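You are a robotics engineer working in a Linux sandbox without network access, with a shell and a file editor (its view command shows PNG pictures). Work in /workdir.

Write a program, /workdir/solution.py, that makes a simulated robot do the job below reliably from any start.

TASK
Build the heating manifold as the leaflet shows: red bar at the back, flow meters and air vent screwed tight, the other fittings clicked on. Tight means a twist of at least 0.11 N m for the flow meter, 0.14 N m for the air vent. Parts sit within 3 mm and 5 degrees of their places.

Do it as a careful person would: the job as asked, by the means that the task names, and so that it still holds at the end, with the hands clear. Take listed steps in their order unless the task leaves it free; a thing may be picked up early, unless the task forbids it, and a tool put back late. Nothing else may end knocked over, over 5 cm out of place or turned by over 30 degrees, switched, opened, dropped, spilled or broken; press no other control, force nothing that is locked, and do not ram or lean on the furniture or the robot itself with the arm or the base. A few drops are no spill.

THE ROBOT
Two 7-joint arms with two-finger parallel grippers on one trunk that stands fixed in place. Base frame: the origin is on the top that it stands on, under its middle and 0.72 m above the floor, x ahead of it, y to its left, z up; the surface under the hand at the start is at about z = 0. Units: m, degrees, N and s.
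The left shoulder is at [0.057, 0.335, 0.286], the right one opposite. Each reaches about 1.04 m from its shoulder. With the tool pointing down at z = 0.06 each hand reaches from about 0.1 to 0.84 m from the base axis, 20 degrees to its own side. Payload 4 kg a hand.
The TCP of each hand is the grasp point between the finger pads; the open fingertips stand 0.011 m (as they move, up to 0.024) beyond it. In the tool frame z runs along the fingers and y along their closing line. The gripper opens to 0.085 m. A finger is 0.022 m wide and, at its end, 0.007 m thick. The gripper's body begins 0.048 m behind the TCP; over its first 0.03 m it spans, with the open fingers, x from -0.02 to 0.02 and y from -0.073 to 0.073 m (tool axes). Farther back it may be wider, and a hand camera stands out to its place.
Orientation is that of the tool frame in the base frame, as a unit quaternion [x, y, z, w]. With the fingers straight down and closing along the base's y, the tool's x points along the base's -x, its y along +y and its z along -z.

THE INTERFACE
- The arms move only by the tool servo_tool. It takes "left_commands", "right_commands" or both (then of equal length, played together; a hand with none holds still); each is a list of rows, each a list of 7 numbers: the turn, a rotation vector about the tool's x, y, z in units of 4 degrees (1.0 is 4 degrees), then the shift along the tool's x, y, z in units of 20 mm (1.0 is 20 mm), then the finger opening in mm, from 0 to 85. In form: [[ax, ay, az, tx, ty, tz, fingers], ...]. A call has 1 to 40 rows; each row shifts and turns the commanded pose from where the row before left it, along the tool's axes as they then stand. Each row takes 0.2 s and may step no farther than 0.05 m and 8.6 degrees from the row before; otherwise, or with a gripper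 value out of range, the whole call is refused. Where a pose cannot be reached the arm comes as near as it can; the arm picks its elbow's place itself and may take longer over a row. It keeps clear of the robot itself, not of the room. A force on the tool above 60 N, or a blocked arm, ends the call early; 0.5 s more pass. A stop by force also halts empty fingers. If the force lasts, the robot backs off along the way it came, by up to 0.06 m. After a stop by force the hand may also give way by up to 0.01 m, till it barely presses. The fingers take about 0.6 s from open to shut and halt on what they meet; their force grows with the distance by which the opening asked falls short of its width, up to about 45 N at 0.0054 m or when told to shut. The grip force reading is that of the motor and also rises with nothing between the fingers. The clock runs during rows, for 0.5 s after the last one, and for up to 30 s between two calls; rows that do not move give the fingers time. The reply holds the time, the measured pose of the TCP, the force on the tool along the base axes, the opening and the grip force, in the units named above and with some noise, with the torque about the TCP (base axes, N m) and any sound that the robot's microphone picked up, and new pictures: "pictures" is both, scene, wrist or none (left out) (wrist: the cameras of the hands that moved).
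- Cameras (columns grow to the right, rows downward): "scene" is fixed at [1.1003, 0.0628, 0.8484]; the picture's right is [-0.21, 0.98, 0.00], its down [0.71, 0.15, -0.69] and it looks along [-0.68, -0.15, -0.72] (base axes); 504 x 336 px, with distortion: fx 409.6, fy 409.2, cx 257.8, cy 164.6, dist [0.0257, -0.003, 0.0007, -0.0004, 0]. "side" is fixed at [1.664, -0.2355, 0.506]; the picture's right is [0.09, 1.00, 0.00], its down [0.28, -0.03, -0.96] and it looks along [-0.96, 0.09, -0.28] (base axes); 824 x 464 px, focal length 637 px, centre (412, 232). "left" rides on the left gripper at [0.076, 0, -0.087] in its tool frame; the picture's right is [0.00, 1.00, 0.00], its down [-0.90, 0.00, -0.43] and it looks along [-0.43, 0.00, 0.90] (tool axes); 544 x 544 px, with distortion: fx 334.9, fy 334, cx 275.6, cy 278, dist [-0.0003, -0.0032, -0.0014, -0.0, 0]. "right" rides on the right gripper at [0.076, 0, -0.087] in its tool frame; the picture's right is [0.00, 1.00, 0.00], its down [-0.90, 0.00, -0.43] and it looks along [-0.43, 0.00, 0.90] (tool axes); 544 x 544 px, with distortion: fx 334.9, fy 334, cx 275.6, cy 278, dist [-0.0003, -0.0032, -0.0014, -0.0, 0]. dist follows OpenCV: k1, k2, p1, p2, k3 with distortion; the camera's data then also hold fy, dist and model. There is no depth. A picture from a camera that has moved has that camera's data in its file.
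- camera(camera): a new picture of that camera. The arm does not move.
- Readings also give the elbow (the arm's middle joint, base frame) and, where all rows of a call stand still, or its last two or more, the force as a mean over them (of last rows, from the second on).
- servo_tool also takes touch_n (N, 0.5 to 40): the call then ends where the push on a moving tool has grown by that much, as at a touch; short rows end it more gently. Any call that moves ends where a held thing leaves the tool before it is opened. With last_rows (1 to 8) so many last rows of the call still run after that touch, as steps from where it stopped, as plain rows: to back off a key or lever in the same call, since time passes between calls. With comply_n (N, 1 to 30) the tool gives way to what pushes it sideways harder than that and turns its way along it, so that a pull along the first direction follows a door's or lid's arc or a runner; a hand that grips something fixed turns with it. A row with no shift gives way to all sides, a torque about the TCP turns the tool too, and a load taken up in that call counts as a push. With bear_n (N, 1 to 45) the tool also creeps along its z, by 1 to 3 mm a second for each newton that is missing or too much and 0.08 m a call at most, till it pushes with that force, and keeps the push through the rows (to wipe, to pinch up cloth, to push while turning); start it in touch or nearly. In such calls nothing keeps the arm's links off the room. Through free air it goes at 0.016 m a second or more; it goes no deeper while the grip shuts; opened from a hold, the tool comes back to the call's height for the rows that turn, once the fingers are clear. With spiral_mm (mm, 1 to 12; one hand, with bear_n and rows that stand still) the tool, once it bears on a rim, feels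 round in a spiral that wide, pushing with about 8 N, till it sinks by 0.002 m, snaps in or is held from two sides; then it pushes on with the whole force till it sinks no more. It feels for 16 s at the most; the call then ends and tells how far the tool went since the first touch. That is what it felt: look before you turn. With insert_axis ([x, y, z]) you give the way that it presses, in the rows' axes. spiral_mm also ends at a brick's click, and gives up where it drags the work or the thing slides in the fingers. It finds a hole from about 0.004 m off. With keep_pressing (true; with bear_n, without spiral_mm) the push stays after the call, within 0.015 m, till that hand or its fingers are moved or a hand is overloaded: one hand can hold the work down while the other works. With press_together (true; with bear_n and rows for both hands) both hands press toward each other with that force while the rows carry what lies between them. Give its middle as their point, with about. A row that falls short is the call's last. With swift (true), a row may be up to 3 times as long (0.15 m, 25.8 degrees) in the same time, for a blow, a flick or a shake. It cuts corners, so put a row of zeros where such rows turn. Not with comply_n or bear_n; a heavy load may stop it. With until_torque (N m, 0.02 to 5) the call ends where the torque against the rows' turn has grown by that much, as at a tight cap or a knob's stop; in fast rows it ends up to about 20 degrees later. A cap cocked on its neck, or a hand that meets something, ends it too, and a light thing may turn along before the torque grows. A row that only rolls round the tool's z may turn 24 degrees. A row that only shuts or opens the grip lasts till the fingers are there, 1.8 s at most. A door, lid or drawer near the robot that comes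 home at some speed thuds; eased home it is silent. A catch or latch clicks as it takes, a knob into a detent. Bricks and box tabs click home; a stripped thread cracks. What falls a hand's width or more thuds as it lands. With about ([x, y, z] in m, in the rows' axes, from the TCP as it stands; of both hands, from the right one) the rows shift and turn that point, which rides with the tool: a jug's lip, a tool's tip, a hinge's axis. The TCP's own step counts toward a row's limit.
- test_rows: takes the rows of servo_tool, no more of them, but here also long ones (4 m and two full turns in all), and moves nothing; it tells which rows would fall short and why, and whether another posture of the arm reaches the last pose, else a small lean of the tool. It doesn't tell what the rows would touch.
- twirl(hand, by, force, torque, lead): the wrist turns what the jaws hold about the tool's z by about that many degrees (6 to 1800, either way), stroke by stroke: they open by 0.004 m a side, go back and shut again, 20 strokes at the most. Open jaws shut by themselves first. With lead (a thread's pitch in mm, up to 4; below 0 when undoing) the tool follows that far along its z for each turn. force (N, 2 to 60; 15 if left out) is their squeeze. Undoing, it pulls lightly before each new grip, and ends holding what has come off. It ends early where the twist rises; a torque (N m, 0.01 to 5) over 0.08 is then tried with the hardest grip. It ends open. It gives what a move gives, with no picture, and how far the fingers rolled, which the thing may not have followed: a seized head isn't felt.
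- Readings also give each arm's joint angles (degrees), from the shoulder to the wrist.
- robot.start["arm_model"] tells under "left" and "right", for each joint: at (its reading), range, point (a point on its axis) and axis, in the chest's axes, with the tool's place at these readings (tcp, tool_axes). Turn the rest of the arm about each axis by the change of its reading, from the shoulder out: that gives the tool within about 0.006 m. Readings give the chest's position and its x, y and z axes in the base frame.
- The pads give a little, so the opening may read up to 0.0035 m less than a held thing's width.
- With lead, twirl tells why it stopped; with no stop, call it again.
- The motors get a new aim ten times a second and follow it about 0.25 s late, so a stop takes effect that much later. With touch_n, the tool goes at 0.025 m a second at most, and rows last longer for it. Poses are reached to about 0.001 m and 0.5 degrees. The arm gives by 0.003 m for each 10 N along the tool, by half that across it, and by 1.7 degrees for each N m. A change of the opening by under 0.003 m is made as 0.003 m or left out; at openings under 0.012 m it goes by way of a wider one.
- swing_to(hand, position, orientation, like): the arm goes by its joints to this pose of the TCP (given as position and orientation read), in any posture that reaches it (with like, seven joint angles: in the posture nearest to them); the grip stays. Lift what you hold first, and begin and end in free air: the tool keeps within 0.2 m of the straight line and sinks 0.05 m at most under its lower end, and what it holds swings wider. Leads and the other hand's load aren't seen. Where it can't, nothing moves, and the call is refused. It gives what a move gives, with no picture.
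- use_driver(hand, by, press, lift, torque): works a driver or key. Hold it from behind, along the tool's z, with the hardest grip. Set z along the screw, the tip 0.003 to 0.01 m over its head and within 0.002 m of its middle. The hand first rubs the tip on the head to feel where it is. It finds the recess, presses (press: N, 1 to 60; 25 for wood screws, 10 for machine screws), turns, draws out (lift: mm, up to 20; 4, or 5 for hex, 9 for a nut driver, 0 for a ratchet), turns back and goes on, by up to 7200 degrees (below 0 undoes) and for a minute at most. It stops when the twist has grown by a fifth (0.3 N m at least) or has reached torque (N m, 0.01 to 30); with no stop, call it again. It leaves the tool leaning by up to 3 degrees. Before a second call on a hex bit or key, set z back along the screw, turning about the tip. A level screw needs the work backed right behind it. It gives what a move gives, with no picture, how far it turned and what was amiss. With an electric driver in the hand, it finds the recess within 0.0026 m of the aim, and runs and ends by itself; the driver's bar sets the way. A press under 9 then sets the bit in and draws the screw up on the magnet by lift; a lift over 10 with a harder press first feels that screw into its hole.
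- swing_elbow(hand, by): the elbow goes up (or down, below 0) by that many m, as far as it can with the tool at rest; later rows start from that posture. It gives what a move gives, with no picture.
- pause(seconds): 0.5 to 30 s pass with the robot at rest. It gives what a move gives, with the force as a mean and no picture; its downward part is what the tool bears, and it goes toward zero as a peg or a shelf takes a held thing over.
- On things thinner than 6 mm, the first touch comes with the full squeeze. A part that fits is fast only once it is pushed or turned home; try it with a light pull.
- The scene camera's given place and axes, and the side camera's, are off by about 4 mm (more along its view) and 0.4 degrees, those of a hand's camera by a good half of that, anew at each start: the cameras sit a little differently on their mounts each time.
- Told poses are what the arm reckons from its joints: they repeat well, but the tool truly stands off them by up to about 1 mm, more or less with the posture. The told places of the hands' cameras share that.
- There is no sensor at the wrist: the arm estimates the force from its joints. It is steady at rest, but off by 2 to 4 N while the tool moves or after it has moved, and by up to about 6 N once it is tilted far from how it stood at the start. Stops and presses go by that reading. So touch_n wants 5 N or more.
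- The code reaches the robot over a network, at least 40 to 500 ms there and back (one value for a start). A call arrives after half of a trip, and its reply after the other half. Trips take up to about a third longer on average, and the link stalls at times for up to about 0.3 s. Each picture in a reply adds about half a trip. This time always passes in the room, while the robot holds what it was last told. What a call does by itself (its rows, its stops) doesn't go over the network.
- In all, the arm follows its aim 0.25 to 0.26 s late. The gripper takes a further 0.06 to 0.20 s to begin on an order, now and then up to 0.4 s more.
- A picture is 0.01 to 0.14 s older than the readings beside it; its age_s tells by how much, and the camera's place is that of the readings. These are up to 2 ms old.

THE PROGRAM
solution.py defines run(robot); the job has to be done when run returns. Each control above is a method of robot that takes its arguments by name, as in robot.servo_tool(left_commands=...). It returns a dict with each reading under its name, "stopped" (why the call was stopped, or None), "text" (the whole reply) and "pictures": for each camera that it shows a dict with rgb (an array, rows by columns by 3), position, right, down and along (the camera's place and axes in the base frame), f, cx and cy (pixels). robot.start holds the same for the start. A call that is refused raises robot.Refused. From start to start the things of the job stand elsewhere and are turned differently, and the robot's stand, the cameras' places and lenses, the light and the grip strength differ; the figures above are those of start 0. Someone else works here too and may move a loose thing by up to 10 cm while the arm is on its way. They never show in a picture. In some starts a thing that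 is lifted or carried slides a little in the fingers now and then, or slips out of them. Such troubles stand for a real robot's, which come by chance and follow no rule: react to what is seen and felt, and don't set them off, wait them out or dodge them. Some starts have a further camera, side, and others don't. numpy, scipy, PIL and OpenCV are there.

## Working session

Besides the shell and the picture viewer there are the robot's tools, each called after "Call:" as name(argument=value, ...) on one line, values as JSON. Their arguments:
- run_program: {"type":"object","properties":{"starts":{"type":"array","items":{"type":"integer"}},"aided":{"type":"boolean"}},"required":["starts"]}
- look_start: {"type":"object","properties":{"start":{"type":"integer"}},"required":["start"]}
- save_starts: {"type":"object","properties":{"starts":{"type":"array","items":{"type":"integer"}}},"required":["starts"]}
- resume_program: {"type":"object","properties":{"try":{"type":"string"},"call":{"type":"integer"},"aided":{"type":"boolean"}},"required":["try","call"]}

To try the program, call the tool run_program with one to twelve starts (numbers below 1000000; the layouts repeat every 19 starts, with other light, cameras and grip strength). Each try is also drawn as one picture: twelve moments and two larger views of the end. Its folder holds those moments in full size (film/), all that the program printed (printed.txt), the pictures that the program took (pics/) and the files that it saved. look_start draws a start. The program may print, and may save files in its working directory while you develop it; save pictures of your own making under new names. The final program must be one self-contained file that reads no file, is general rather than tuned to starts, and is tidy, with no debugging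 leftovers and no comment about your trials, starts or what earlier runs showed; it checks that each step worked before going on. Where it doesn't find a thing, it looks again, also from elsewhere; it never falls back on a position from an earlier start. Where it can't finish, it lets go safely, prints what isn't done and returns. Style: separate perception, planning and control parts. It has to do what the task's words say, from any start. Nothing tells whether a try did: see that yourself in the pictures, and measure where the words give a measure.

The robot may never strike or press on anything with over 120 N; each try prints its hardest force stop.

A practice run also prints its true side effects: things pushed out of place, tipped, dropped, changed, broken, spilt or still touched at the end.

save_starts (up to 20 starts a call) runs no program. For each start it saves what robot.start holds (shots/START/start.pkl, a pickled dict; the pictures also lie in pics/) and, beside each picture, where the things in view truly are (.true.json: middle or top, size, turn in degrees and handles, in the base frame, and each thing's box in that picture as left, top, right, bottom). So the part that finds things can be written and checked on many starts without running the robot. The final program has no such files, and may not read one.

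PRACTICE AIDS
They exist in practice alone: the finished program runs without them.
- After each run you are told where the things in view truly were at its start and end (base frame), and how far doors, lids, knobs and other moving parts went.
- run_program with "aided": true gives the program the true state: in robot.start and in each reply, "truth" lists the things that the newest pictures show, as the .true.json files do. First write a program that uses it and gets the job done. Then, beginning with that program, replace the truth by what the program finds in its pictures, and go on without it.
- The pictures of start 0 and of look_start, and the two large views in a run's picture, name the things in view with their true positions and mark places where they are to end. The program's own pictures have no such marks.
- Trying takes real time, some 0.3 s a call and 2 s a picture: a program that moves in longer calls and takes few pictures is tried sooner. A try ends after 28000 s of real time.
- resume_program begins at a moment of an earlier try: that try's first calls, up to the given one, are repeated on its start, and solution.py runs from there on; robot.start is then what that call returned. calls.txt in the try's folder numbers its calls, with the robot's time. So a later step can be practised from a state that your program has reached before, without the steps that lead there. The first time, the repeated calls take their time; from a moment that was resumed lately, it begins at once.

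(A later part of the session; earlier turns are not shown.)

View /workdir/runs/019_start2/film.png

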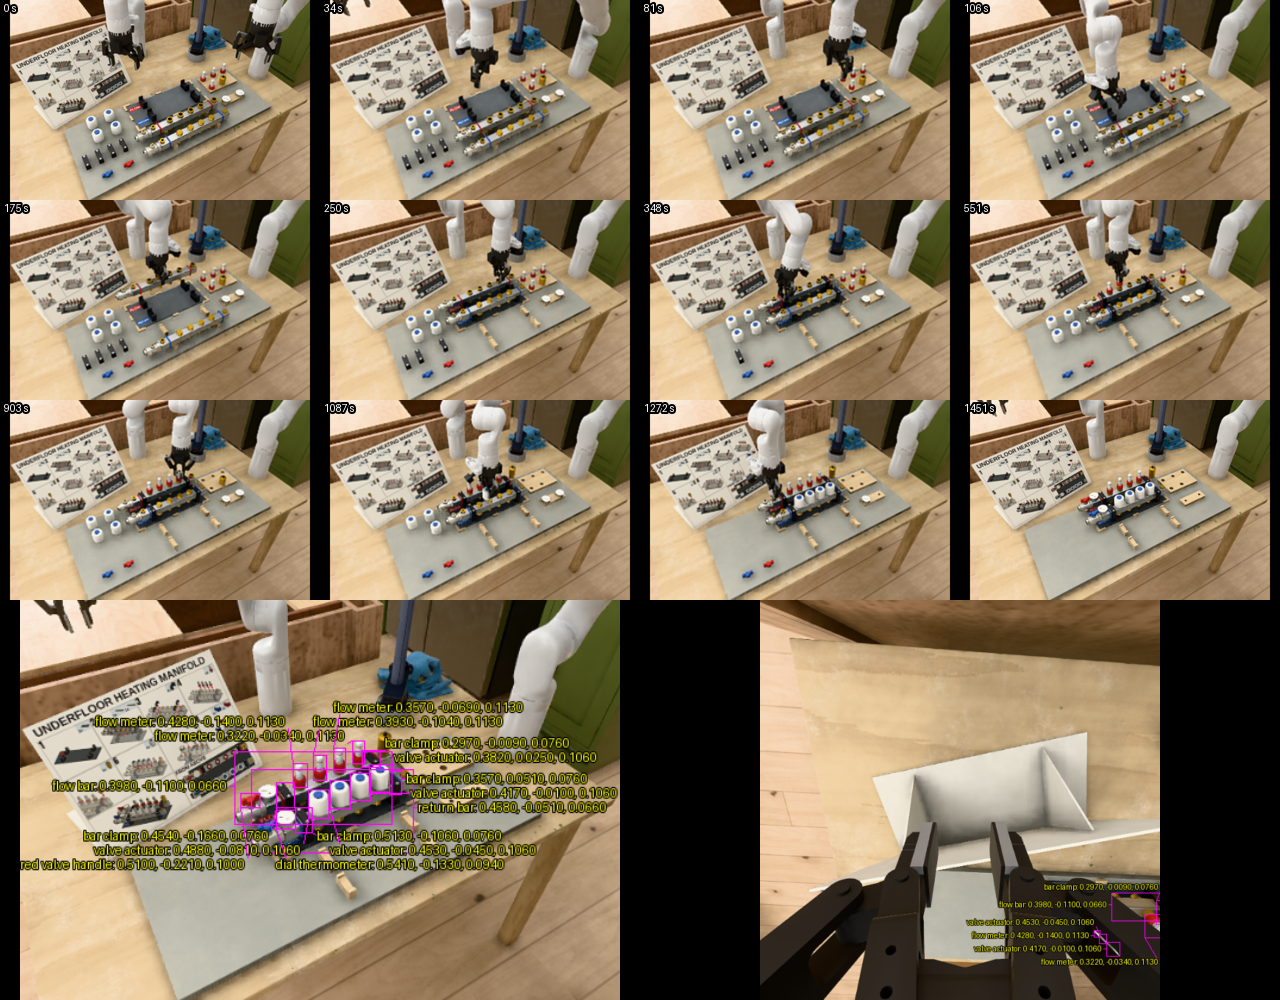

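```bash
cd /workdir && f(){ sed -n "/$2/,/$3/p" runs/$1/printed.txt | cut -c1-200 | grep -v "1r pictures" | sed 's/ q\[[^]]*\]//' | head -$4; echo; }; f 019_start16 "== red valve" "== blue" 24; f 019_start16 "== bar clamp at x = -111 mm on the flow" "DET" 16; f 019_start0 "== bar clamp at x = 111 mm on the flow" "DET" 60
```

```text
== red valve handle at x = -192 mm on the flow bar t1610.0 real 2375
  PLAN right part(-280.4,-196.2,18.0|-0.8|0.0,0.0) tool(-280.4,-196.2,45.7|179.2|0.0,0.0) place yaw 0 cost 19
    l t1614 13r  (25.9,-89.2,259.5|-0.0|-0.2,0.0) F[-0.5 -0.2  1.1] g52.5 
    l t1621 33r  (493.0,10.3,382.3|65.5|0.7,-0.0) F[-0.  -0.5  0.5] g52.5 
    r t1629 35r  (-224.4,-90.7,261.8|179.9|-0.1,0.1) F[-0.  -1.1  0.3] g60.0 
    r t1630 1r  (-224.4,-90.7,262.0|179.9|-0.1,0.1) F[-0.1 -1.1  0.3] g31.9 
    r t1634 13r  (-281.0,-196.5,119.3|179.4|-0.0,-0.0) F[-0.5 -0.3  0.3] g31.9 
  LOC red valve handle (-279.9,-196.1,18.0|-0.7|0.0,0.0) d[0.5 0.1 0. ] s0.73 err[-0.8  0.3 -0.3] tilt 0
    r t1639 18r touch_n (-279.6,-195.8,46.0|178.9|-0.0,-0.2) F[ 0.5 -0.4  0.5] g31.9 
  LOC red valve handle (-279.4,-196.0,17.9|-0.7|0.0,0.0) d[ 0.5  0.1 -0.1] s0.65 err[-0.3  0.4 -0.4] tilt 0
    r t1641 1r  (-279.5,-195.9,46.3|178.9|-0.2,0.0) F[ 0.8 -0.6  0.5] g15.9 
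    r t1644 22r  (-254.0,-95.6,124.0|178.9|0.0,0.2) F[-1.1 -0.8  0.1] g0.0 stopped in row 13 (right hand): the held thing left the tool; the commanded pose is now the measured 
!! MISHAP the right arm was stopped: stopped in row 13 (right hand): the held thing left the tool; the commanded pose is now the measured one t1644
red valve handle at x = -192 mm on the flow bar: the right arm was stopped: stopped in row 13 (right hand): the held thing left the tool; the commanded pose is now the measured one
    r t1646 1r  (-254.1,-95.4,124.0|178.9|-0.0,-0.0) F[-1.1 -1.5  0.1] g11.9 
    r t1648 6r  (-254.5,-95.3,153.9|178.9|-0.0,-0.0) F[ 0.1 -2.  -0.3] g11.9 
    r t1649 1r  (-254.6,-95.3,153.6|178.9|-0.0,-0.0) F[ 0.1 -2.  -0.3] g84.7 
    r t1652 10r  (-339.7,-139.6,260.4|180.0|-0.1,0.2) F[ 0.1 -0.8 -0.4] g84.7 
    r t1657 14r  (-129.0,-140.0,260.0|180.0|0.0,0.2) F[-0.6 -0.6 -0.1] g84.7 
    r t1660 9r  (-225.2,-89.9,260.2|179.9|0.2,-0.1) F[ 0.3 -1.3  0.9] g84.7 
    r t1668 35r  (-717.3,11.9,385.1|112.1|-0.3,-0.1) F[-1.3 -1.6 -0.2] g84.7 
    l t1676 33r  (24.9,-90.1,259.0|-0.0|-0.0,-0.3) F[ 1.6 -0.8  2.4] g52.5 
    l t1677 1r  (24.9,-90.1,259.1|-0.0|-0.0,-0.3) F[ 1.6 -0.8  2.4] g85.3 
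    l t1679 7r  (80.9,-140.2,260.3|-0.1|0.0,0.3) F[-0.1  0.4  1.3] g85.3 

== bar clamp at x = -111 mm on the flow bar t417.2 real 687
  PLAN right part(-408.7,-114.7,18.0|179.5|-0.0,0.0) tool(-408.7,-114.7,44.2|-0.5|-0.0,0.0) place yaw 0 cost 19
    l t420 11r  (25.0,-89.8,260.1|-0.1|0.3,-0.0) F[1.2 0.1 1.7] g60.0 
    l t428 33r  (492.5,10.5,385.2|65.0|0.1,0.2) F[-0.6 -0.4 -0.3] g60.0 
    r t435 35r  (-224.9,-91.1,259.9|179.8|0.2,0.1) F[-0.3  0.  -0.7] g60.0 
    r t437 1r  (-224.9,-91.1,260.0|179.8|0.2,0.1) F[-0.3  0.  -0.7] g64.1 
    r t443 29r  (-407.5,-114.9,113.6|-0.4|-0.2,0.1) F[ 1.2 -0.9 -0.9] g64.1 
  LOC bar clamp (-408.0,-114.8,17.9|179.5|0.0,0.0) d[ 0.6 -0.1 -0.1] s0.87 err[-0.5  0.7  0.1] tilt 0
    r t448 17r touch_n (-409.2,-114.3,61.1|-0.4|0.1,-0.4) F[0.8 0.7 1.5] g64.1 stopped in row 15 (right hand): TOUCH; 
!! MISHAP the fingers met something beside the bar clamp t448
bar clamp at x = -111 mm on the flow bar: the fingers met something beside the bar clamp
    r t449 1r  (-408.5,-115.0,60.9|-0.4|0.1,-0.2) F[ 0.6 -0.5  0. ] g76.0 
    r t451 6r  (-408.3,-114.8,91.0|-0.4|0.1,-0.2) F[-0.5 -1.  -0.5] g76.0 
    r t452 1r  (-408.3,-114.7,90.7|-0.4|0.1,-0.2) F[-0.4 -1.  -0.5] g85.3 
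    r t456 13r  (-340.2,-139.6,260.9|0.1|-0.0,-0.0) F[-1.  -0.1 -0.2] g85.3 
    r t463 29r  (-130.2,-141.3,261.1|179.9|-0.0,-0.0) F[-0.6  0.2  0.1] g85.3 

== bar clamp at x = 111 mm on the flow bar t210.5 real 265
  PLAN right part(-307.1,-104.0,18.0|179.5|-0.0,0.0) tool(-307.1,-104.0,44.2|-0.5|-0.0,0.0) place yaw 0 cost 6
    r t212 1r  (-10.3,-33.7,125.5|179.7|-0.1,0.1) F[ 0.7  0.6 -1.4] g64.5 
    r t218 29r  (-307.6,-103.0,114.6|-0.7|-0.2,-0.1) F[ 1.3  1.5 -0.6] g64.5 
  LOC bar clamp (-307.9,-103.9,17.7|179.6|-0.0,-0.0) d[-0.8  0.2 -0.3] s0.89 err[ 0.9  1.7 -0.1] tilt 0
    r t223 17r touch_n (-309.1,-103.8,44.4|-0.3|0.3,-0.0) F[-0.5  0.8 -0.5] g64.5 
  LOC bar clamp (-307.9,-104.2,17.7|179.5|-0.0,-0.0) d[ 0.1 -0.4 -0.3] s0.71 err[ 0.9  1.3 -0.1] tilt 0
    r t225 4r  (-306.7,-104.3,44.6|-0.3|0.3,-0.0) F[-0.6  0.4  0. ] g64.5 
    r t227 1r  (-306.7,-104.4,44.6|-0.3|0.3,-0.0) F[-0.6  0.3  0.2] g48.0 
    r t234 35r  (83.5,49.2,132.0|179.7|-0.3,0.1) F[ 0.   0.4 -0.4] g48.0 
  HELD bar clamp SLID (83.3,49.2,98.0|-0.6|-2.6,0.1) d[-1.1 -0.4  7.6] rot[-0.   2.7  0. ] err[-2.5  0.9 -4.8] tilt 0 s 0.15 0.24 0.60
  LOC flow bar (14.1,49.3,46.1|-0.4|0.0,-0.0) d[-0.2 -0.2  0.1] s0.72 err[-0.   1.6  0.1] tilt 0
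    r t237 7r  (126.3,48.5,139.2|180.0|2.1,0.1) F[-0.3  0.9 -1.6] g48.0 
    r t239 7r touch_n (127.1,48.5,117.7|179.9|2.4,-0.2) F[0.6 0.6 0.9] g48.0 
  HELD bar clamp SLID (132.3,49.6,89.2|-0.2|-7.1,-0.1) d[ 6.6 -0.9 -5.8] rot[ 0.1  7.2 -0.1] err[3.1 1.6 0.3] tilt 3 s 0.59 0.60 0.72
    r t242 4r touch_n (124.0,47.5,113.0|179.9|9.8,-0.3) F[0.7 2.  0.6] g48.0 
  HELD bar clamp  (125.8,48.9,84.0|-0.0|0.2,-0.4) d[ 0.2 -0.2 -0. ] rot[-0.  -0.  -0.1] err[3.3 1.6 0.2] tilt 10 s 0.72 0.72 0.68
    r t246 15r touch_n (121.9,47.5,93.4|179.4|9.6,0.3) F[0.  1.7 2. ] g48.0 stopped in row 15 (right hand): TOUCH; 
    r t248 6r  (122.1,47.2,93.3|179.4|9.5,0.1) F[-0.5  2.7  9.2] g48.0 
    r t249 6r  (122.3,46.9,93.4|179.5|9.5,0.2) F[-1.4  4.  17. ] g48.0 
    r t251 6r  (122.4,46.4,93.3|179.5|9.4,0.2) F[-1.2  4.2 23.9] g48.0 
    r t253 6r  (122.6,46.4,93.1|179.4|9.5,-0.0) F[-1.7  5.6 31.2] g48.0 
    r t255 6r  (123.1,46.4,90.9|179.4|9.3,0.3) F[-1.4  6.  34.3] g48.0 
    r t256 6r  (123.7,46.4,88.1|179.3|9.3,0.4) F[-1.1  7.2 34.4] g48.0 
    r t258 5r  (123.6,46.5,88.1|179.4|9.3,0.4) F[3.4 3.1 8.7] g48.0 
    r t259 3r  (122.1,47.3,88.3|179.4|9.6,0.4) F[0.9 2.2 2.8] g48.0 
!! MISHAP the bar clamp did not click t259
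bar clamp at x = 111 mm on the flow bar: the bar clamp did not click
    r t261 6r  (120.8,47.1,117.4|179.4|9.7,0.3) F[-0.2  1.3 -2.9] g48.0 
    r t263 6r  (83.2,47.5,133.6|179.9|9.5,-0.1) F[ 1.2  2.  -0.3] g48.0 
  HELD bar clamp SLID (82.5,48.9,107.5|0.1|0.7,-0.3) d[-3.3  0.1 -2.7] rot[ 0.2 -0.8 -0.3] err[0.3 2.  0.7] tilt 1 s 0.23 0.28 0.64
  LOC flow bar (14.3,49.4,46.3|-0.2|0.0,-0.0) d[0.1 0.2 0.3] s0.66 err[0.1 1.7 0.3] tilt 0
    r t265 6r  (126.3,47.0,131.4|179.4|8.9,0.1) F[-0.1  1.  -0.8] g48.0 
    r t267 7r touch_n (125.7,48.5,109.5|179.4|8.6,0.3) F[1.1 1.7 0.9] g48.0 
  HELD bar clamp  (124.9,49.5,83.8|-0.1|-0.1,0.3) d[-0.2 -0.   0. ] rot[-0.1  0.  -0.3] err[ 0.1  1.6 -0. ] tilt 1 s 0.67 0.68 0.68
    r t272 15r touch_n (126.5,47.6,89.9|179.4|9.1,0.1) F[-0.6  1.1  1.1] g48.0 stopped in row 15 (right hand): TOUCH; 
    r t273 6r  (126.4,47.2,89.8|179.4|9.1,0.2) F[-0.9  2.2  7.8] g48.0 
    r t275 6r  (126.4,47.0,89.7|179.4|9.2,0.4) F[-1.3  4.2 15.3] g48.0 
    r t277 6r  (126.0,47.7,88.7|179.4|9.3,0.4) F[-1.2  4.5 20.8] g48.0 heard: snap
    r t278 4r  (126.0,47.7,88.7|179.4|9.2,0.3) F[0.3 1.4 5.5] g48.0 
    r t280 1r  (126.0,47.7,88.7|179.4|9.2,0.3) F[0.1 0.1 0.4] g60.1 
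    r t282 9r  (125.3,48.5,118.2|179.5|-0.1,-0.0) F[-0.2  0.4 -0.4] g60.1 
  LOC bar clamp (125.6,48.7,62.8|-0.2|0.0,-0.0) d[ 0.3 -0.3 -0.2] s0.61 err[ 0.8  2.2 -0. ] tilt 0
== bar clamp at x = 111 mm on the return bar t282.9 real 450
  PLAN right part(-259.1,-104.3,18.0|-0.2|0.0,0.0) tool(-259.1,-104.3,44.2|179.8|0.0,0.0) place yaw 0 cost 6
    r t284 1r  (125.4,48.5,118.2|179.5|-0.1,-0.0) F[-0.3  0.3 -0.5] g63.9 
    r t290 25r  (-258.6,-105.8,113.6|-179.9|0.1,-0.2) F[ 0.4  0.6 -0.3] g63.9 
  LOC bar clamp (-259.4,-104.6,17.8|-0.3|-0.0,0.0) d[-0.3 -0.3 -0.2] s0.77 err[1.3 1.4 0. ] tilt 0
    r t294 17r touch_n (-259.5,-104.5,43.4|179.7|0.1,-0.2) F[0.2 0.9 1.1] g63.9 
  LOC bar clamp (-259.6,-109.1,18.0|-0.8|-0.0,0.0) d[-0.2 -4.5  0. ] s0.04 err[-74.2  30.8   0.2] tilt 0
!! MISHAP the bar clamp is not where it was t295
bar clamp at x = 111 mm on the return bar: the bar clamp is not where it was
    r t296 1r  (-259.7,-104.6,43.7|179.7|0.1,-0.2) F[0.2 0.8 1.2] g76.0 
    r t298 6r  (-259.9,-105.0,73.8|179.7|0.1,-0.2) F[ 0.4  1.1 -1.7] g76.0 
    r t299 1r  (-259.9,-105.0,73.8|179.7|0.1,-0.2) F[ 0.4  1.1 -1.8] g84.9 
    r t306 32r  (-340.4,-138.5,260.8|0.0|-0.2,0.4) F[ 1.2  1.3 -0.2] g84.9 
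    r t310 14r  (-129.9,-139.5,259.5|0.0|0.1,-0.2) F[-0.3  0.9 -1.6] g84.9 
    r t317 29r  (79.9,-140.9,258.8|179.9|0.1,0.1) F[-0.2  0.9 -1.1] g84.9 
    r t321 14r  (289.2,-139.6,259.5|179.9|-0.1,-0.3) F[-1.3  1.1 -0.8] g84.9 
  DET bar clamp 0.5s (-184.5,-138.1,18.0|8.5|-0.0,-0.0) (-403.6,-103.1,18.0|-179.9|-0.0,-0.0) (-356.1,-103.6,18.0|-0.5|0.0,-0.0)
```

```bash
cd /workdir && f(){ sed -n "/$2/,/$3/p" runs/$1/printed.txt | cut -c1-420 | grep -v "1r pictures" | sed 's/ q\[[^]]*\]//' | head -$4; echo; }; f 019_start2 "== flow meter at x = -75" "== flow meter at x = -25" 40; grep -h twirl runs/019_*/printed.txt | cut -c1-130; grep -h DET runs/019_start2/printed.txt | cut -c1-200
```

```text
== flow meter at x = -75 mm on the flow bar t402.0 real 650
  PLAN right part(214.8,-19.6,20.0|-0.0|-0.0,0.0) tool(214.8,-19.6,79.3|180.0|-0.0,0.0) place yaw 0 cost 6
    r t403 1r  (-113.1,-35.1,120.4|-179.7|-0.2,0.2) F[-1.2  0.3 -1.9] g30.8 
    r t408 21r  (215.4,-18.6,120.1|-179.9|-0.3,0.0) F[-2.  -1.1 -1. ] g30.8 
  LOC flow meter (214.5,-18.4,19.9|-0.0|0.0,0.0) d[-0.3  1.2 -0.1] s0.67 err[-0.1  1.2  0. ] tilt 0
    r t412 11r touch_n (214.2,-18.4,78.7|179.8|0.2,-0.2) F[-0.8 -0.5  0.7] g30.8 
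  LOC flow meter (214.3,-18.3,19.9|-0.0|0.0,0.0) d[-0.2  0.  -0.1] s0.49 err[-0.3  1.2  0. ] tilt 0
    r t414 1r  (214.2,-18.6,79.0|179.8|0.1,-0.2) F[-0.9 -0.5  0.6] g14.7 
    r t420 25r  (-117.5,49.8,165.4|-179.6|0.2,-0.2) F[-0.8  0.9 -1.4] g14.7 
  HELD flow meter  (-116.9,50.6,106.1|0.6|0.1,0.1) d[ 0.3 -0.6 -0. ] rot[ 0.  0. -0.] err[-0.2  1.3 -0.8] tilt 0 s 0.59 0.63 0.63
  LOC flow bar (-2.5,50.9,46.0|0.7|-0.0,0.0) d[-0.  -0.4  0. ] s0.76 err[0.  2.2 0. ] tilt 0
    r t422 5r  (-78.4,48.9,164.2|-179.6|0.2,-0.1) F[-3.  -0.  -1.6] g14.7 
    r t424 4r touch_n (-77.4,49.5,158.2|-179.2|-0.0,-0.5) F[-1.9  0.3 -1.3] g14.7 
  HELD flow meter  (-76.6,50.6,99.4|1.0|-0.1,-0.3) d[ 0.3  0.  -0. ] rot[0. 0. 0.] err[ 0.5  0.9 -0.5] tilt 0 s 0.67 0.68 0.67
    r t428 14r touch_n (-78.5,49.4,144.5|-179.7|0.0,-0.1) F[-2.2 -0.8  0.2] g14.7 stopped in row 11 (right hand): TOUCH; 
    r t493 twirl (1030.0, False) (-78.0,49.4,140.7|-130.0|-0.6,-0.4) F[-1.8 -0.2 -2.1] g22.4 fingers rolled: 1030.0 | strokes: 6
    r t517 twirl (42.0, True) (-77.9,49.3,141.1|55.9|-0.5,-0.4) F[-0.1  0.9 -1.2] g22.4 fingers rolled: 42.0 | strokes: 2 | stopped: the twist at the wrist rose to the torque asked for
    r t518 1r  (-78.0,49.2,141.2|55.9|-0.5,-0.4) F[-0.1  0.8 -1. ] g27.5 
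    r t523 24r  (-77.6,49.6,181.8|-179.3|0.1,0.2) F[-1.   0.3 -2. ] g27.3 
  LOC flow meter (-77.7,50.3,81.3|0.7|-0.0,0.0) d[-0.2  0.2  0.1] s0.80 err[0.1 1.5 0.4] tilt 0
== flow meter at x = -25 mm on the flow bar t525.2 real 944

    r t539 twirl (1030.0, False) (-60.7,49.4,140.1|-130.4|-0.4,-0.3) F[-0.3  0.7 -0.4] g22.3 q[  72   26   54  119  -29   49 -175]
    r t563 twirl (47.0, True) (-60.8,49.9,140.5|55.3|-0.1,0.2) F[-0.1  0.6 -0.5] g22.3 q[ 35  19   4 119  -2  42 -19] fingers roll
    r t665 twirl (1030.0, False) (-10.8,48.9,140.6|-129.9|-0.4,-0.4) F[ 1.3  1.1 -0.2] g22.3 q[  88   30   66  121  -36   53 -175]
    r t689 twirl (47.0, True) (-11.2,49.4,140.1|58.4|-0.2,-0.3) F[-0.8  0.3  0.2] g22.3 q[ 50  19  12 120  -6  42 -20] fingers rol
    r t792 twirl (1030.0, False) (38.1,48.7,141.7|-130.3|-0.7,-0.8) F[ 0.   0.8 -0.4] g22.3 q[ 100   37   77  120  -43   59 -175] 
    r t816 twirl (47.0, True) (38.3,47.7,141.6|55.7|-0.5,-0.5) F[-1.   1.6 -0.4] g22.3 q[ 64  19  21 120 -11  43 -26] fingers roll
    r t918 twirl (1000.0, False) (87.9,47.8,140.6|-101.5|-0.0,-0.3) F[0.2 2.3 0.6] g22.3 q[  93   24   48  119  -25   47 -176] fin
    r t943 twirl (71.0, True) (88.3,48.1,140.0|-14.8|-0.5,0.1) F[ 0.9  0.8 -0.9] g22.3 q[  74   20   22  119  -11   43 -104] finge
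    r t1045 twirl (990.0, False) (157.7,47.3,132.5|-89.5|0.0,-0.3) F[ 0.6  0.9 -0.7] g45.0 q[  99   26   43  116  -25   47 -176] f
    r t1070 twirl (71.0, True) (158.0,47.3,132.5|-0.9|-0.3,-0.2) F[ 1.1  1.3 -0.6] g45.0 q[  80   23   16  116  -10   43 -103] fin
    l t736 twirl (890.0, False) (-64.5,39.0,141.5|-171.1|-0.0,0.3) F[-0.2  0.5  0.3] g22.3 q[  1  45 -70 107  49  64 170] fingers 
    l t772 twirl (181.0, True) (-63.9,39.1,140.3|-4.7|-0.5,0.2) F[ 0.9 -0.6 -0.1] g22.3 q[ 25  28 -27 108  17  48  34] fingers rol
    l t868 twirl (890.0, False) (-13.8,38.1,140.6|-170.6|0.0,-0.2) F[ 1.  -1.4  1.8] g22.3 q[ -8  44 -73 113  49  62 173] fingers 
    l t903 twirl (181.0, True) (-13.3,38.0,139.8|-4.7|-0.2,-0.1) F[ 0.4 -0.   1. ] g22.3 q[ 16  25 -30 114  17  46  39] fingers ro
    l t999 twirl (900.0, False) (37.7,37.4,140.9|178.9|-0.6,0.0) F[ 2.2 -0.5  1.6] g22.3 q[-18  57 -91 118  59  76 175] fingers ro
    l t1026 twirl (144.0, True) (37.4,37.5,140.8|-122.9|-0.3,-0.2) F[0.3 0.2 1.7] g22.3 q[-18  44 -77 118  50  62 128] fingers rol
    l t1126 twirl (890.0, False) (87.4,36.8,141.0|-171.5|0.7,-0.0) F[ 0.6 -1.1  1. ] g22.3 q[-30  51 -89 122  56  69 175] fingers 
    l t1162 twirl (181.0, True) (87.9,36.9,139.6|-5.8|0.5,-0.2) F[-0.4  0.   0.8] g22.3 q[-11  23 -44 122  22  43  48] fingers rol
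    l t1260 twirl (890.0, False) (157.1,36.1,132.7|-171.5|0.6,-0.4) F[ 0.6 -1.3  0.8] g44.7 q[ -41   64 -100  126   62   82  176] 
    l t1298 twirl (183.0, True) (157.8,35.8,131.6|-3.3|0.8,-0.0) F[ 0.6 -0.5  1.2] g44.7 q[-34  27 -59 126  33  44  46] fingers ro
    r t493 twirl (1030.0, False) (-78.0,49.4,140.7|-130.0|-0.6,-0.4) F[-1.8 -0.2 -2.1] g22.4 q[  58   31   45  108  -28   53 -175]
    r t517 twirl (42.0, True) (-77.9,49.3,141.1|55.9|-0.5,-0.4) F[-0.1  0.9 -1.2] g22.4 q[ 24  26  -4 106   2  48 -18] fingers rol
    r t620 twirl (1030.0, False) (-28.4,49.7,139.8|-129.6|-0.6,-0.2) F[-1.8 -0.4 -1.3] g22.4 q[  70   32   54  111  -33   54 -175]
    r t644 twirl (47.0, True) (-29.1,49.0,140.1|60.4|-0.3,-0.0) F[-1.  -0.4 -1.4] g22.4 q[ 35  25   2 109  -2  46 -17] fingers rol
    r t748 twirl (1030.0, False) (21.2,50.1,140.1|-129.4|-0.8,-0.4) F[-1.3 -0.4 -1. ] g22.4 q[  83   36   64  112  -39   58 -175] 
    r t772 twirl (41.0, True) (21.3,49.9,140.3|58.8|-0.5,-0.2) F[-1.1  0.2 -2.6] g22.4 q[ 48  24  10 111  -6  46 -21] fingers roll
    r t903 twirl (1030.0, False) (72.0,50.1,140.3|-129.4|0.3,-0.1) F[-1.1  0.7 -2.2] g22.4 q[  96   42   75  112  -46   64 -176] f
    r t927 twirl (32.0, True) (72.4,49.7,140.4|58.9|0.4,0.3) F[-0.9  0.3 -3.1] g22.4 q[ 63  24  20 111 -11  46 -24] fingers rolled
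    r t1029 twirl (1000.0, False) (143.4,50.7,133.8|-99.5|0.3,0.1) F[-1.3  1.1 -2. ] g44.9 q[  91   31   46  110  -28   50 -175] f
    r t1054 twirl (71.0, True) (142.7,50.1,133.5|-3.7|0.6,-0.0) F[-1.   0.4 -2.4] g44.9 q[ 72  26  18 110 -10  46 -97] fingers rol
  DET plate 0.2s (408.0,-51.3,18.0|134.7|-0.0,0.0)
  DET flow bar 1.2s (-1.4,-119.2,36.0|0.3|-0.0,-0.0) (-1.5,-119.2,36.0|-179.8|-0.0,-0.0)
  DET return bar 1.1s (-0.4,-192.1,36.0|-0.1|-0.0,-0.0)
  DET bar clamp 0.4s (-322.7,-108.3,18.0|-179.2|-0.0,0.0) (-274.4,-108.3,18.0|-179.3|-0.0,0.0) (-418.4,-109.5,18.0|0.8|-0.0,0.0) (-370.5,-108.9,18.0|-179.4|-0.0,0.0)
  DET flow meter 0.5s (337.4,49.4,20.0|-0.0|-0.0,0.0) (275.9,48.7,20.0|-0.0|-0.0,-0.0) (214.8,-19.6,20.0|-0.0|-0.0,0.0)
  DET air vent 0.5s (276.6,-18.9,20.0|0.0|0.0,-0.0)
  DET valve actuator 0.5s (-345.6,-26.5,18.0|-0.0|-0.0,0.0) (-346.6,48.5,18.0|0.0|-0.0,0.0) (-270.8,-26.0,18.0|0.0|-0.0,0.0) (-271.7,49.1,18.0|-0.0|-0.0,0.0)
  DET dial thermometer 0.8s (220.0,-116.0,20.0|0.0|-0.0,0.0) (300.7,-115.9,20.0|0.0|-0.0,0.0)
  DET red valve handle 2.2s (-288.5,-188.2,18.0|-0.8|0.0,0.0)
  DET blue valve handle 2.3s (-368.5,-189.0,18.0|0.4|-0.0,0.0)
  DET flow meter 0.6s (212.4,49.6,20.0|0.0|-0.0,0.0)
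```

```bash
cd /workdir; ls; wc -l src/*.py dev/*.py; cat build.sh last.sh; cat src/00_head.py src/10_solids.py src/15_kit.py
```

```text
ba.py
ba4.pkl
build.sh
cad.pkl
cad0.pkl
cadg.pkl
dev
geo.py
last.sh
pics
runs
sheet.py
shots
solution.py
src
start0
t1.py
t2.py
t3.py
t4.py
tab.py
v
   73 src/00_head.py
   62 src/10_solids.py
  128 src/15_kit.py
  153 src/20_perception.py
  103 src/25_detect.py
  154 src/30_planning.py
  140 src/40_control.py
  323 src/50_job.py
   30 dev/cad.py
   12 dev/d1.py
    9 dev/d2.py
   13 dev/d3.py
   14 dev/d4.py
   91 dev/debug.py
   14 dev/e1.py
   27 dev/e2.py
   22 dev/e3.py
   27 dev/e4.py
    5 dev/e5.py
   23 dev/e6.py
   11 dev/e7.py
   19 dev/e8.py
   90 dev/fitcad.py
  165 dev/lib.py
   22 dev/pv.py
   10 dev/resume.py
 1740 total
cd /workdir; cat src/*.py > solution.py; [ "$1" = final ] || cat dev/debug.py >> solution.py; python -c "import solution" && wc -l solution.py
d=$(ls -d runs/* | tail -1); echo $d; cat $d/printed.txt | cut -c1-${1:-330}
"""Builds the underfloor heating manifold from its kit with two arms.

Lengths are in mm and angles in degrees. A pose is a 4 x 4 matrix, in the base frame unless
its name says otherwise. The file has five parts: the kit's dimensions, perception, planning,
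control, and the job that ties them together.
"""
from dataclasses import dataclass
from functools import lru_cache
from itertools import product

import cv2
import numpy as np
from scipy.ndimage import maximum_filter1d
from scipy.optimize import linear_sum_assignment
from scipy.spatial import ConvexHull
from scipy.spatial.transform import Rotation


def shift(x=0.0, y=0.0, z=0.0):
    pose = np.eye(4)
    pose[:3, 3] = x, y, z
    return pose


def turn(x=0.0, y=0.0, z=0.0):
    pose = np.eye(4)
    pose[:3, :3] = cv2.Rodrigues(np.radians([x, y, z]).astype(float))[0]
    return pose


def at_height(pose, z):
    return shift(z=z - pose[2, 3]) @ pose


def pose_of(position, axes):
    pose = shift(*position)
    pose[:3, :3] = Rotation.from_matrix(axes).as_matrix()
    return pose


def apply(pose, points):
    return np.asarray(points, float) @ pose[:3, :3].T + pose[:3, 3]


def inverse(pose):
    return np.linalg.inv(pose)


def unit(vectors):
    return vectors / (np.linalg.norm(vectors, axis=-1, keepdims=True) + 1e-12)


def wrap(angle):
    return (angle + 180) % 360 - 180


def bearing(vector):
    return np.degrees(np.arctan2(vector[1], vector[0]))


def angle_between(a, b):
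    return np.degrees(np.arccos(np.clip(unit(a) @ unit(b), -1, 1)))


def distance(a, b):
    return np.linalg.norm(a[:3, 3] - b[:3, 3])


def rotation_between(a, b):
    """The turn that takes pose a to pose b, as a rotation vector in a's axes."""
    return Rotation.from_matrix(a[:3, :3].T @ b[:3, :3]).as_rotvec(degrees=True)


# ======================================================================================
# The kit: every part is a few convex solids, with its origin under the middle of its foot
# ======================================================================================

# What sets a colour apart from a grey background, as weights on red, green and blue.
TONES = {"red": (1, -1, 0), "blue": (-1, 0, 1), "brass": (0, 1, -1), "white": (0.5, 0.5, 0.5),
         "black": (-0.5, -0.5, -0.5), "silver": (0.25, 0.25, 0.25), "slate": (-0.25, -0.25, -0.25), "grey": (0, 0, 0)}


class Solid:
    """A convex body of one colour, with points along its edges to compare with pictures."""

    def __init__(self, colour, corners, traced=True):
        self.tone = np.array(TONES[colour], float)
        self.corners = np.array(corners, float)
        hull = ConvexHull(self.corners)
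        self.planes = np.unique(hull.equations.round(4), axis=0)
        self.centre = self.corners.mean(0)
        self.radius = np.linalg.norm(self.corners - self.centre, axis=1).max()
        self.edges = self._edge_points(hull) if traced else np.zeros((0, 5, 3))

    def _edge_points(self, hull, spacing=2.0):
        """Rows of: point, direction of its edge, the normals of its two faces, tone."""
        rows = []
        for face, corner in product(range(len(hull.simplices)), range(3)):
            other = hull.neighbors[face, corner]
            one, two = hull.equations[[face, other], :3]
            if face < other and one @ two < 0.9999:
                a, b = self.corners[np.delete(hull.simplices[face], corner)]
                count = int(np.clip(np.linalg.norm(b - a) / spacing, 1, 60))
                rows += [(a + (b - a) * (i + 0.5) / count, unit(b - a), one, two, self.tone)
                         for i in range(count)]
        return np.array(rows)


def lathe(colour, *profile, x=0.0, y=0.0, traced=True):
    """A round solid about an upright axis; the profile lists (radius, height)."""
    angles = np.arange(28) * 2 * np.pi / 28
    return Solid(colour, [(x + r * np.cos(a), y + r * np.sin(a), z) for r, z in profile for a in angles], traced)


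def disc(colour, radius, z, x=0.0, y=0.0):
    return lathe(colour, (radius, z - 0.05), (radius, z + 0.05), x=x, y=y)


def box(colour, xs, ys, zs, traced=True):
    return Solid(colour, list(product(xs, ys, zs)), traced)


def around(middle, half):
    return middle - half, middle + half


class Shape:
    def __init__(self, *solids):
        self.solids = solids
        self.edges = np.concatenate([solid.edges for solid in solids])
        self.corners = np.concatenate([solid.corners for solid in solids])
        self.centre = (self.corners.min(0) + self.corners.max(0)) / 2
        self.height = self.corners[:, 2].max()


@dataclass(eq=False)
class Kind:
    name: str
    shape: Shape
    marks: list                # one or two patches to spot it by: (colour, radius, place)
    period: int = 0            # it looks the same after this turn about z; 0 if it is round
    raised: float = 0.0        # the height of its origin over the board, as it comes in the kit
    hold: tuple = (0, 0, 0)    # the middle of where the pads hold it
    tip_height: float = 0.0    # how low the fingertips go on it
    width: float = 0.0         # its width between the pads
    fastening: str = "rest"    # rest, click or screw
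    entry: float = 0.0         # how far it sinks from the rim of its seat till it is home
    torque: float = 0.0        # N m to tighten it with


def plate_shape():
    solids = [box("slate", (-181, 155), (-70, 70), (0, 6.3), traced=False)]
    solids += [box(colour, (-179.5, -123.5), around(y, 10), (6.3, 6.4)) for colour, y in (("red", 42), ("blue", -42))]
    for x, y in product((-111, 111), (-42, 42)):
        solids.append(box("black", around(x, 9.6), around(y, 23.8), (6.3, 29.2)))
        solids += [box("black", around(x, 9.6), around(y + side, 3.4), (29.2, 42.7)) for side in (-20.4, 20.4)]
    return Shape(*solids)


def socket(x, outer, inner):
    return [lathe("brass", (outer, 26), (outer, 46.8), x=x), disc("black", inner, 46.85, x=x)]


def bar_kind(name, colour, fittings):
    shape = Shape(box("grey", (-165, 160), (-16, 16), (0, 32), traced=False),
                  box("grey", (-226, -165), (-15, 15), (1, 31), traced=False),
                  box("grey", (-85, 85), (-10, 10), (-14, 0), traced=False),
                  lathe("grey", (8, 30), (8, 43.6), x=SPINDLE_X, traced=False),
                  box("brass", around(SPINDLE_X, 3.35), (-2, 2), (43.6, 53.6)),
                  *[box(colour, around(x, 2.5), (-18.4, 18.4), (-3.5, 35.5)) for x in (-125.2, 125.2)],
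                  *socket(THERMOMETER_X, 8.65, 4.7), *fittings)
    return Kind(name, shape, [("brass", 14, (x, 0, 44)) for x in (-75, 75)], period=360, raised=18,
                hold=(-25, 0, 20), tip_height=10, width=32, entry=14)


def handle_kind(colour):
    wing = (18.5, 19.4), (12.6, 19.4), (8.2, 15.8), (8.2, 2), (18.7, 4.7)
    shape = Shape(lathe(colour, (9, 0), (9, 13.1), (6.1, 16.1)),
                  *[Solid(colour, [(side * x, y, z) for x, z in wing for y in (-3.6, 3.6)]) for side in (1, -1)])
    return Kind(f"{colour} valve handle", shape, [(colour, 10, (0, 0, 10))], period=180,
                hold=(0, 0, 8), tip_height=3.5, width=16, fastening="click", entry=10)


BOARD_TOP = 18.0
BOARD_X, BOARD_Y = (-470, 390), (-245, 90)     # the kit's board, in the frame of the plate
CIRCUITS_X, VENT_X, THERMOMETER_X, SPINDLE_X = (-75, -25, 25, 75), 145.2, -150.2, -191.5
THREAD_PITCH, THREAD_TRAVEL = 1.5, 4.6

PLATE = Kind("plate", plate_shape(), [("red", 14, (-151.5, 42, 6)), ("blue", 14, (-151.5, -42, 6))], period=360)
FLOW_BAR = bar_kind("flow bar", "red", [s for x in (*CIRCUITS_X, VENT_X) for s in socket(x, 12.25, 8.2)])
RETURN_BAR = bar_kind("return bar", "blue",
                      [lathe("brass", (11.45, 26), (11.45, 43.4), (10.2, 46.2), x=x) for x in CIRCUITS_X]
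                      + [lathe("brass", (11, 32), (11, 44), x=VENT_X, traced=False)])
CLAMP = Kind("bar clamp",
             Shape(box("black", (-8.4, 8.4), (-23.7, 23.7), (18.2, 26.3)),
                   *[box("black", (-8.4, 8.4), around(y, 3.4), (0, 18.2)) for y in (-20.3, 20.3)],
                   *[disc("white", 3.3, 26.35, y=y) for y in (-19, 19)]),
             [("white", 3.3, (0, y, 26.3)) for y in (-19, 19)], period=180,
             hold=(0, 0, 14), tip_height=5, width=48, fastening="click", entry=15)
METER = Kind("flow meter",
             Shape(lathe("brass", (7.5, 0), (7.5, 12.5), traced=False),
                   lathe("red", (13.6, 12.5), (13.6, 26), (11.3, 27.8)),
                   lathe("white", (7.6, 27.8), (7.6, 62), (5.9, 64.2))),
             [("red", 14, (0, 0, 20))], raised=2,
             hold=(0, 0, 48), tip_height=35, width=15, fastening="screw", entry=11.7, torque=0.2)
VENT = Kind("air vent",
            Shape(lathe("brass", (7.5, 0), (7.5, 14), traced=False), lathe("brass", (14, 14), (14, 47.5)),
                  lathe("brass", (15.4, 47.5), (15.4, 51.8), (6, 54)), lathe("black", (4.4, 54), (4.4, 62))),
            [("brass", 16, (0, 0, 36))], raised=2,
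            hold=(0, 0, 38), tip_height=27, width=30, fastening="screw", entry=11.7, torque=0.25)
ACTUATOR = Kind("valve actuator",
                Shape(lathe("grey", (17, 0), (17, 7.8), traced=False),
                      lathe("white", (20.1, 7.8), (20.1, 44), (18.1, 48.1)), lathe("blue", (10, 48.1), (10, 51))),
                [("blue", 10, (0, 0, 51))], hold=(0, 0, 32), tip_height=19, width=40, fastening="click", entry=12)
THERMOMETER = Kind("dial thermometer",
                   Shape(lathe("grey", (4, 0), (4, 12), traced=False),
                         lathe("grey", (19.5, 12), (19.5, 23.5), traced=False),
                         disc("silver", 19.6, 23.6), disc("white", 18.05, 25.9)),
                   [("white", 19, (0, 0, 26))], raised=2,
                   hold=(0, 0, 19), tip_height=12, width=40, fastening="click", entry=11.5)
RED_HANDLE, BLUE_HANDLE = handle_kind("red"), handle_kind("blue")


@dataclass(eq=False)
class Seat:
    kind: Kind
    host: Kind
    place: tuple               # where the part's origin ends, in the frame of its host

    def __str__(self):
        return f"{self.kind.name} at x = {self.place[0]:.0f} mm on the {self.host.name}"


# The leaflet's steps, in its order.
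SEATS = [Seat(FLOW_BAR, PLATE, (0, 42, 28)), Seat(RETURN_BAR, PLATE, (0, -42, 28)),
         *[Seat(CLAMP, bar, (x, 0, 17)) for x in (111, -111) for bar in (FLOW_BAR, RETURN_BAR)],
         *[Seat(METER, FLOW_BAR, (x, 0, 35.2)) for x in CIRCUITS_X],
         Seat(VENT, FLOW_BAR, (VENT_X, 0, 35.2)),
         *[Seat(ACTUATOR, RETURN_BAR, (x, 0, 34)) for x in CIRCUITS_X],
         *[Seat(THERMOMETER, bar, (THERMOMETER_X, 0, 35.4)) for bar in (FLOW_BAR, RETURN_BAR)],
         Seat(RED_HANDLE, FLOW_BAR, (SPINDLE_X, 0, 44)), Seat(BLUE_HANDLE, RETURN_BAR, (SPINDLE_X, 0, 44))]


def fingertip_reach(gap):
    """How far the fingertips stand beyond the TCP at this opening."""
    return np.sqrt(57.15 ** 2 - (gap / 2 - 5.4) ** 2) - 32.85


@lru_cache(maxsize=None)
def hand_shape(gap):
    """The gripper with its camera, in the tool frame."""
    half, tip = gap / 2, fingertip_reach(gap)
    finger = (half, tip), (half + 7.5, tip), (half + 14, tip - 28), (half + 14, tip - 40), (half, tip - 40)
    inner_link = (half + 1, tip - 39), (half + 14, tip - 39), (half + 14, tip - 50), (20, -78), (6, -78)
    outer_link = (half + 10, tip - 38), (half + 31, tip - 45), (half + 32, tip - 55), (69, -78), (20, -78)
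    solids = [box("black", (-37, 37), (-40, 40), (-78, -64)), box("black", (-40, 40), (-68, 68), (-130, -78)),
              box("black", (55, 100), (-24, 24), (-125, -70))]
    for side in (1, -1):
        solids += [Solid("black", [(x, side * y, z) for x in (-across, across) for y, z in profile])
                   for profile, across in ((finger, 11.5), (inner_link, 20), (outer_link, 14))]
    return Shape(*solids)
```

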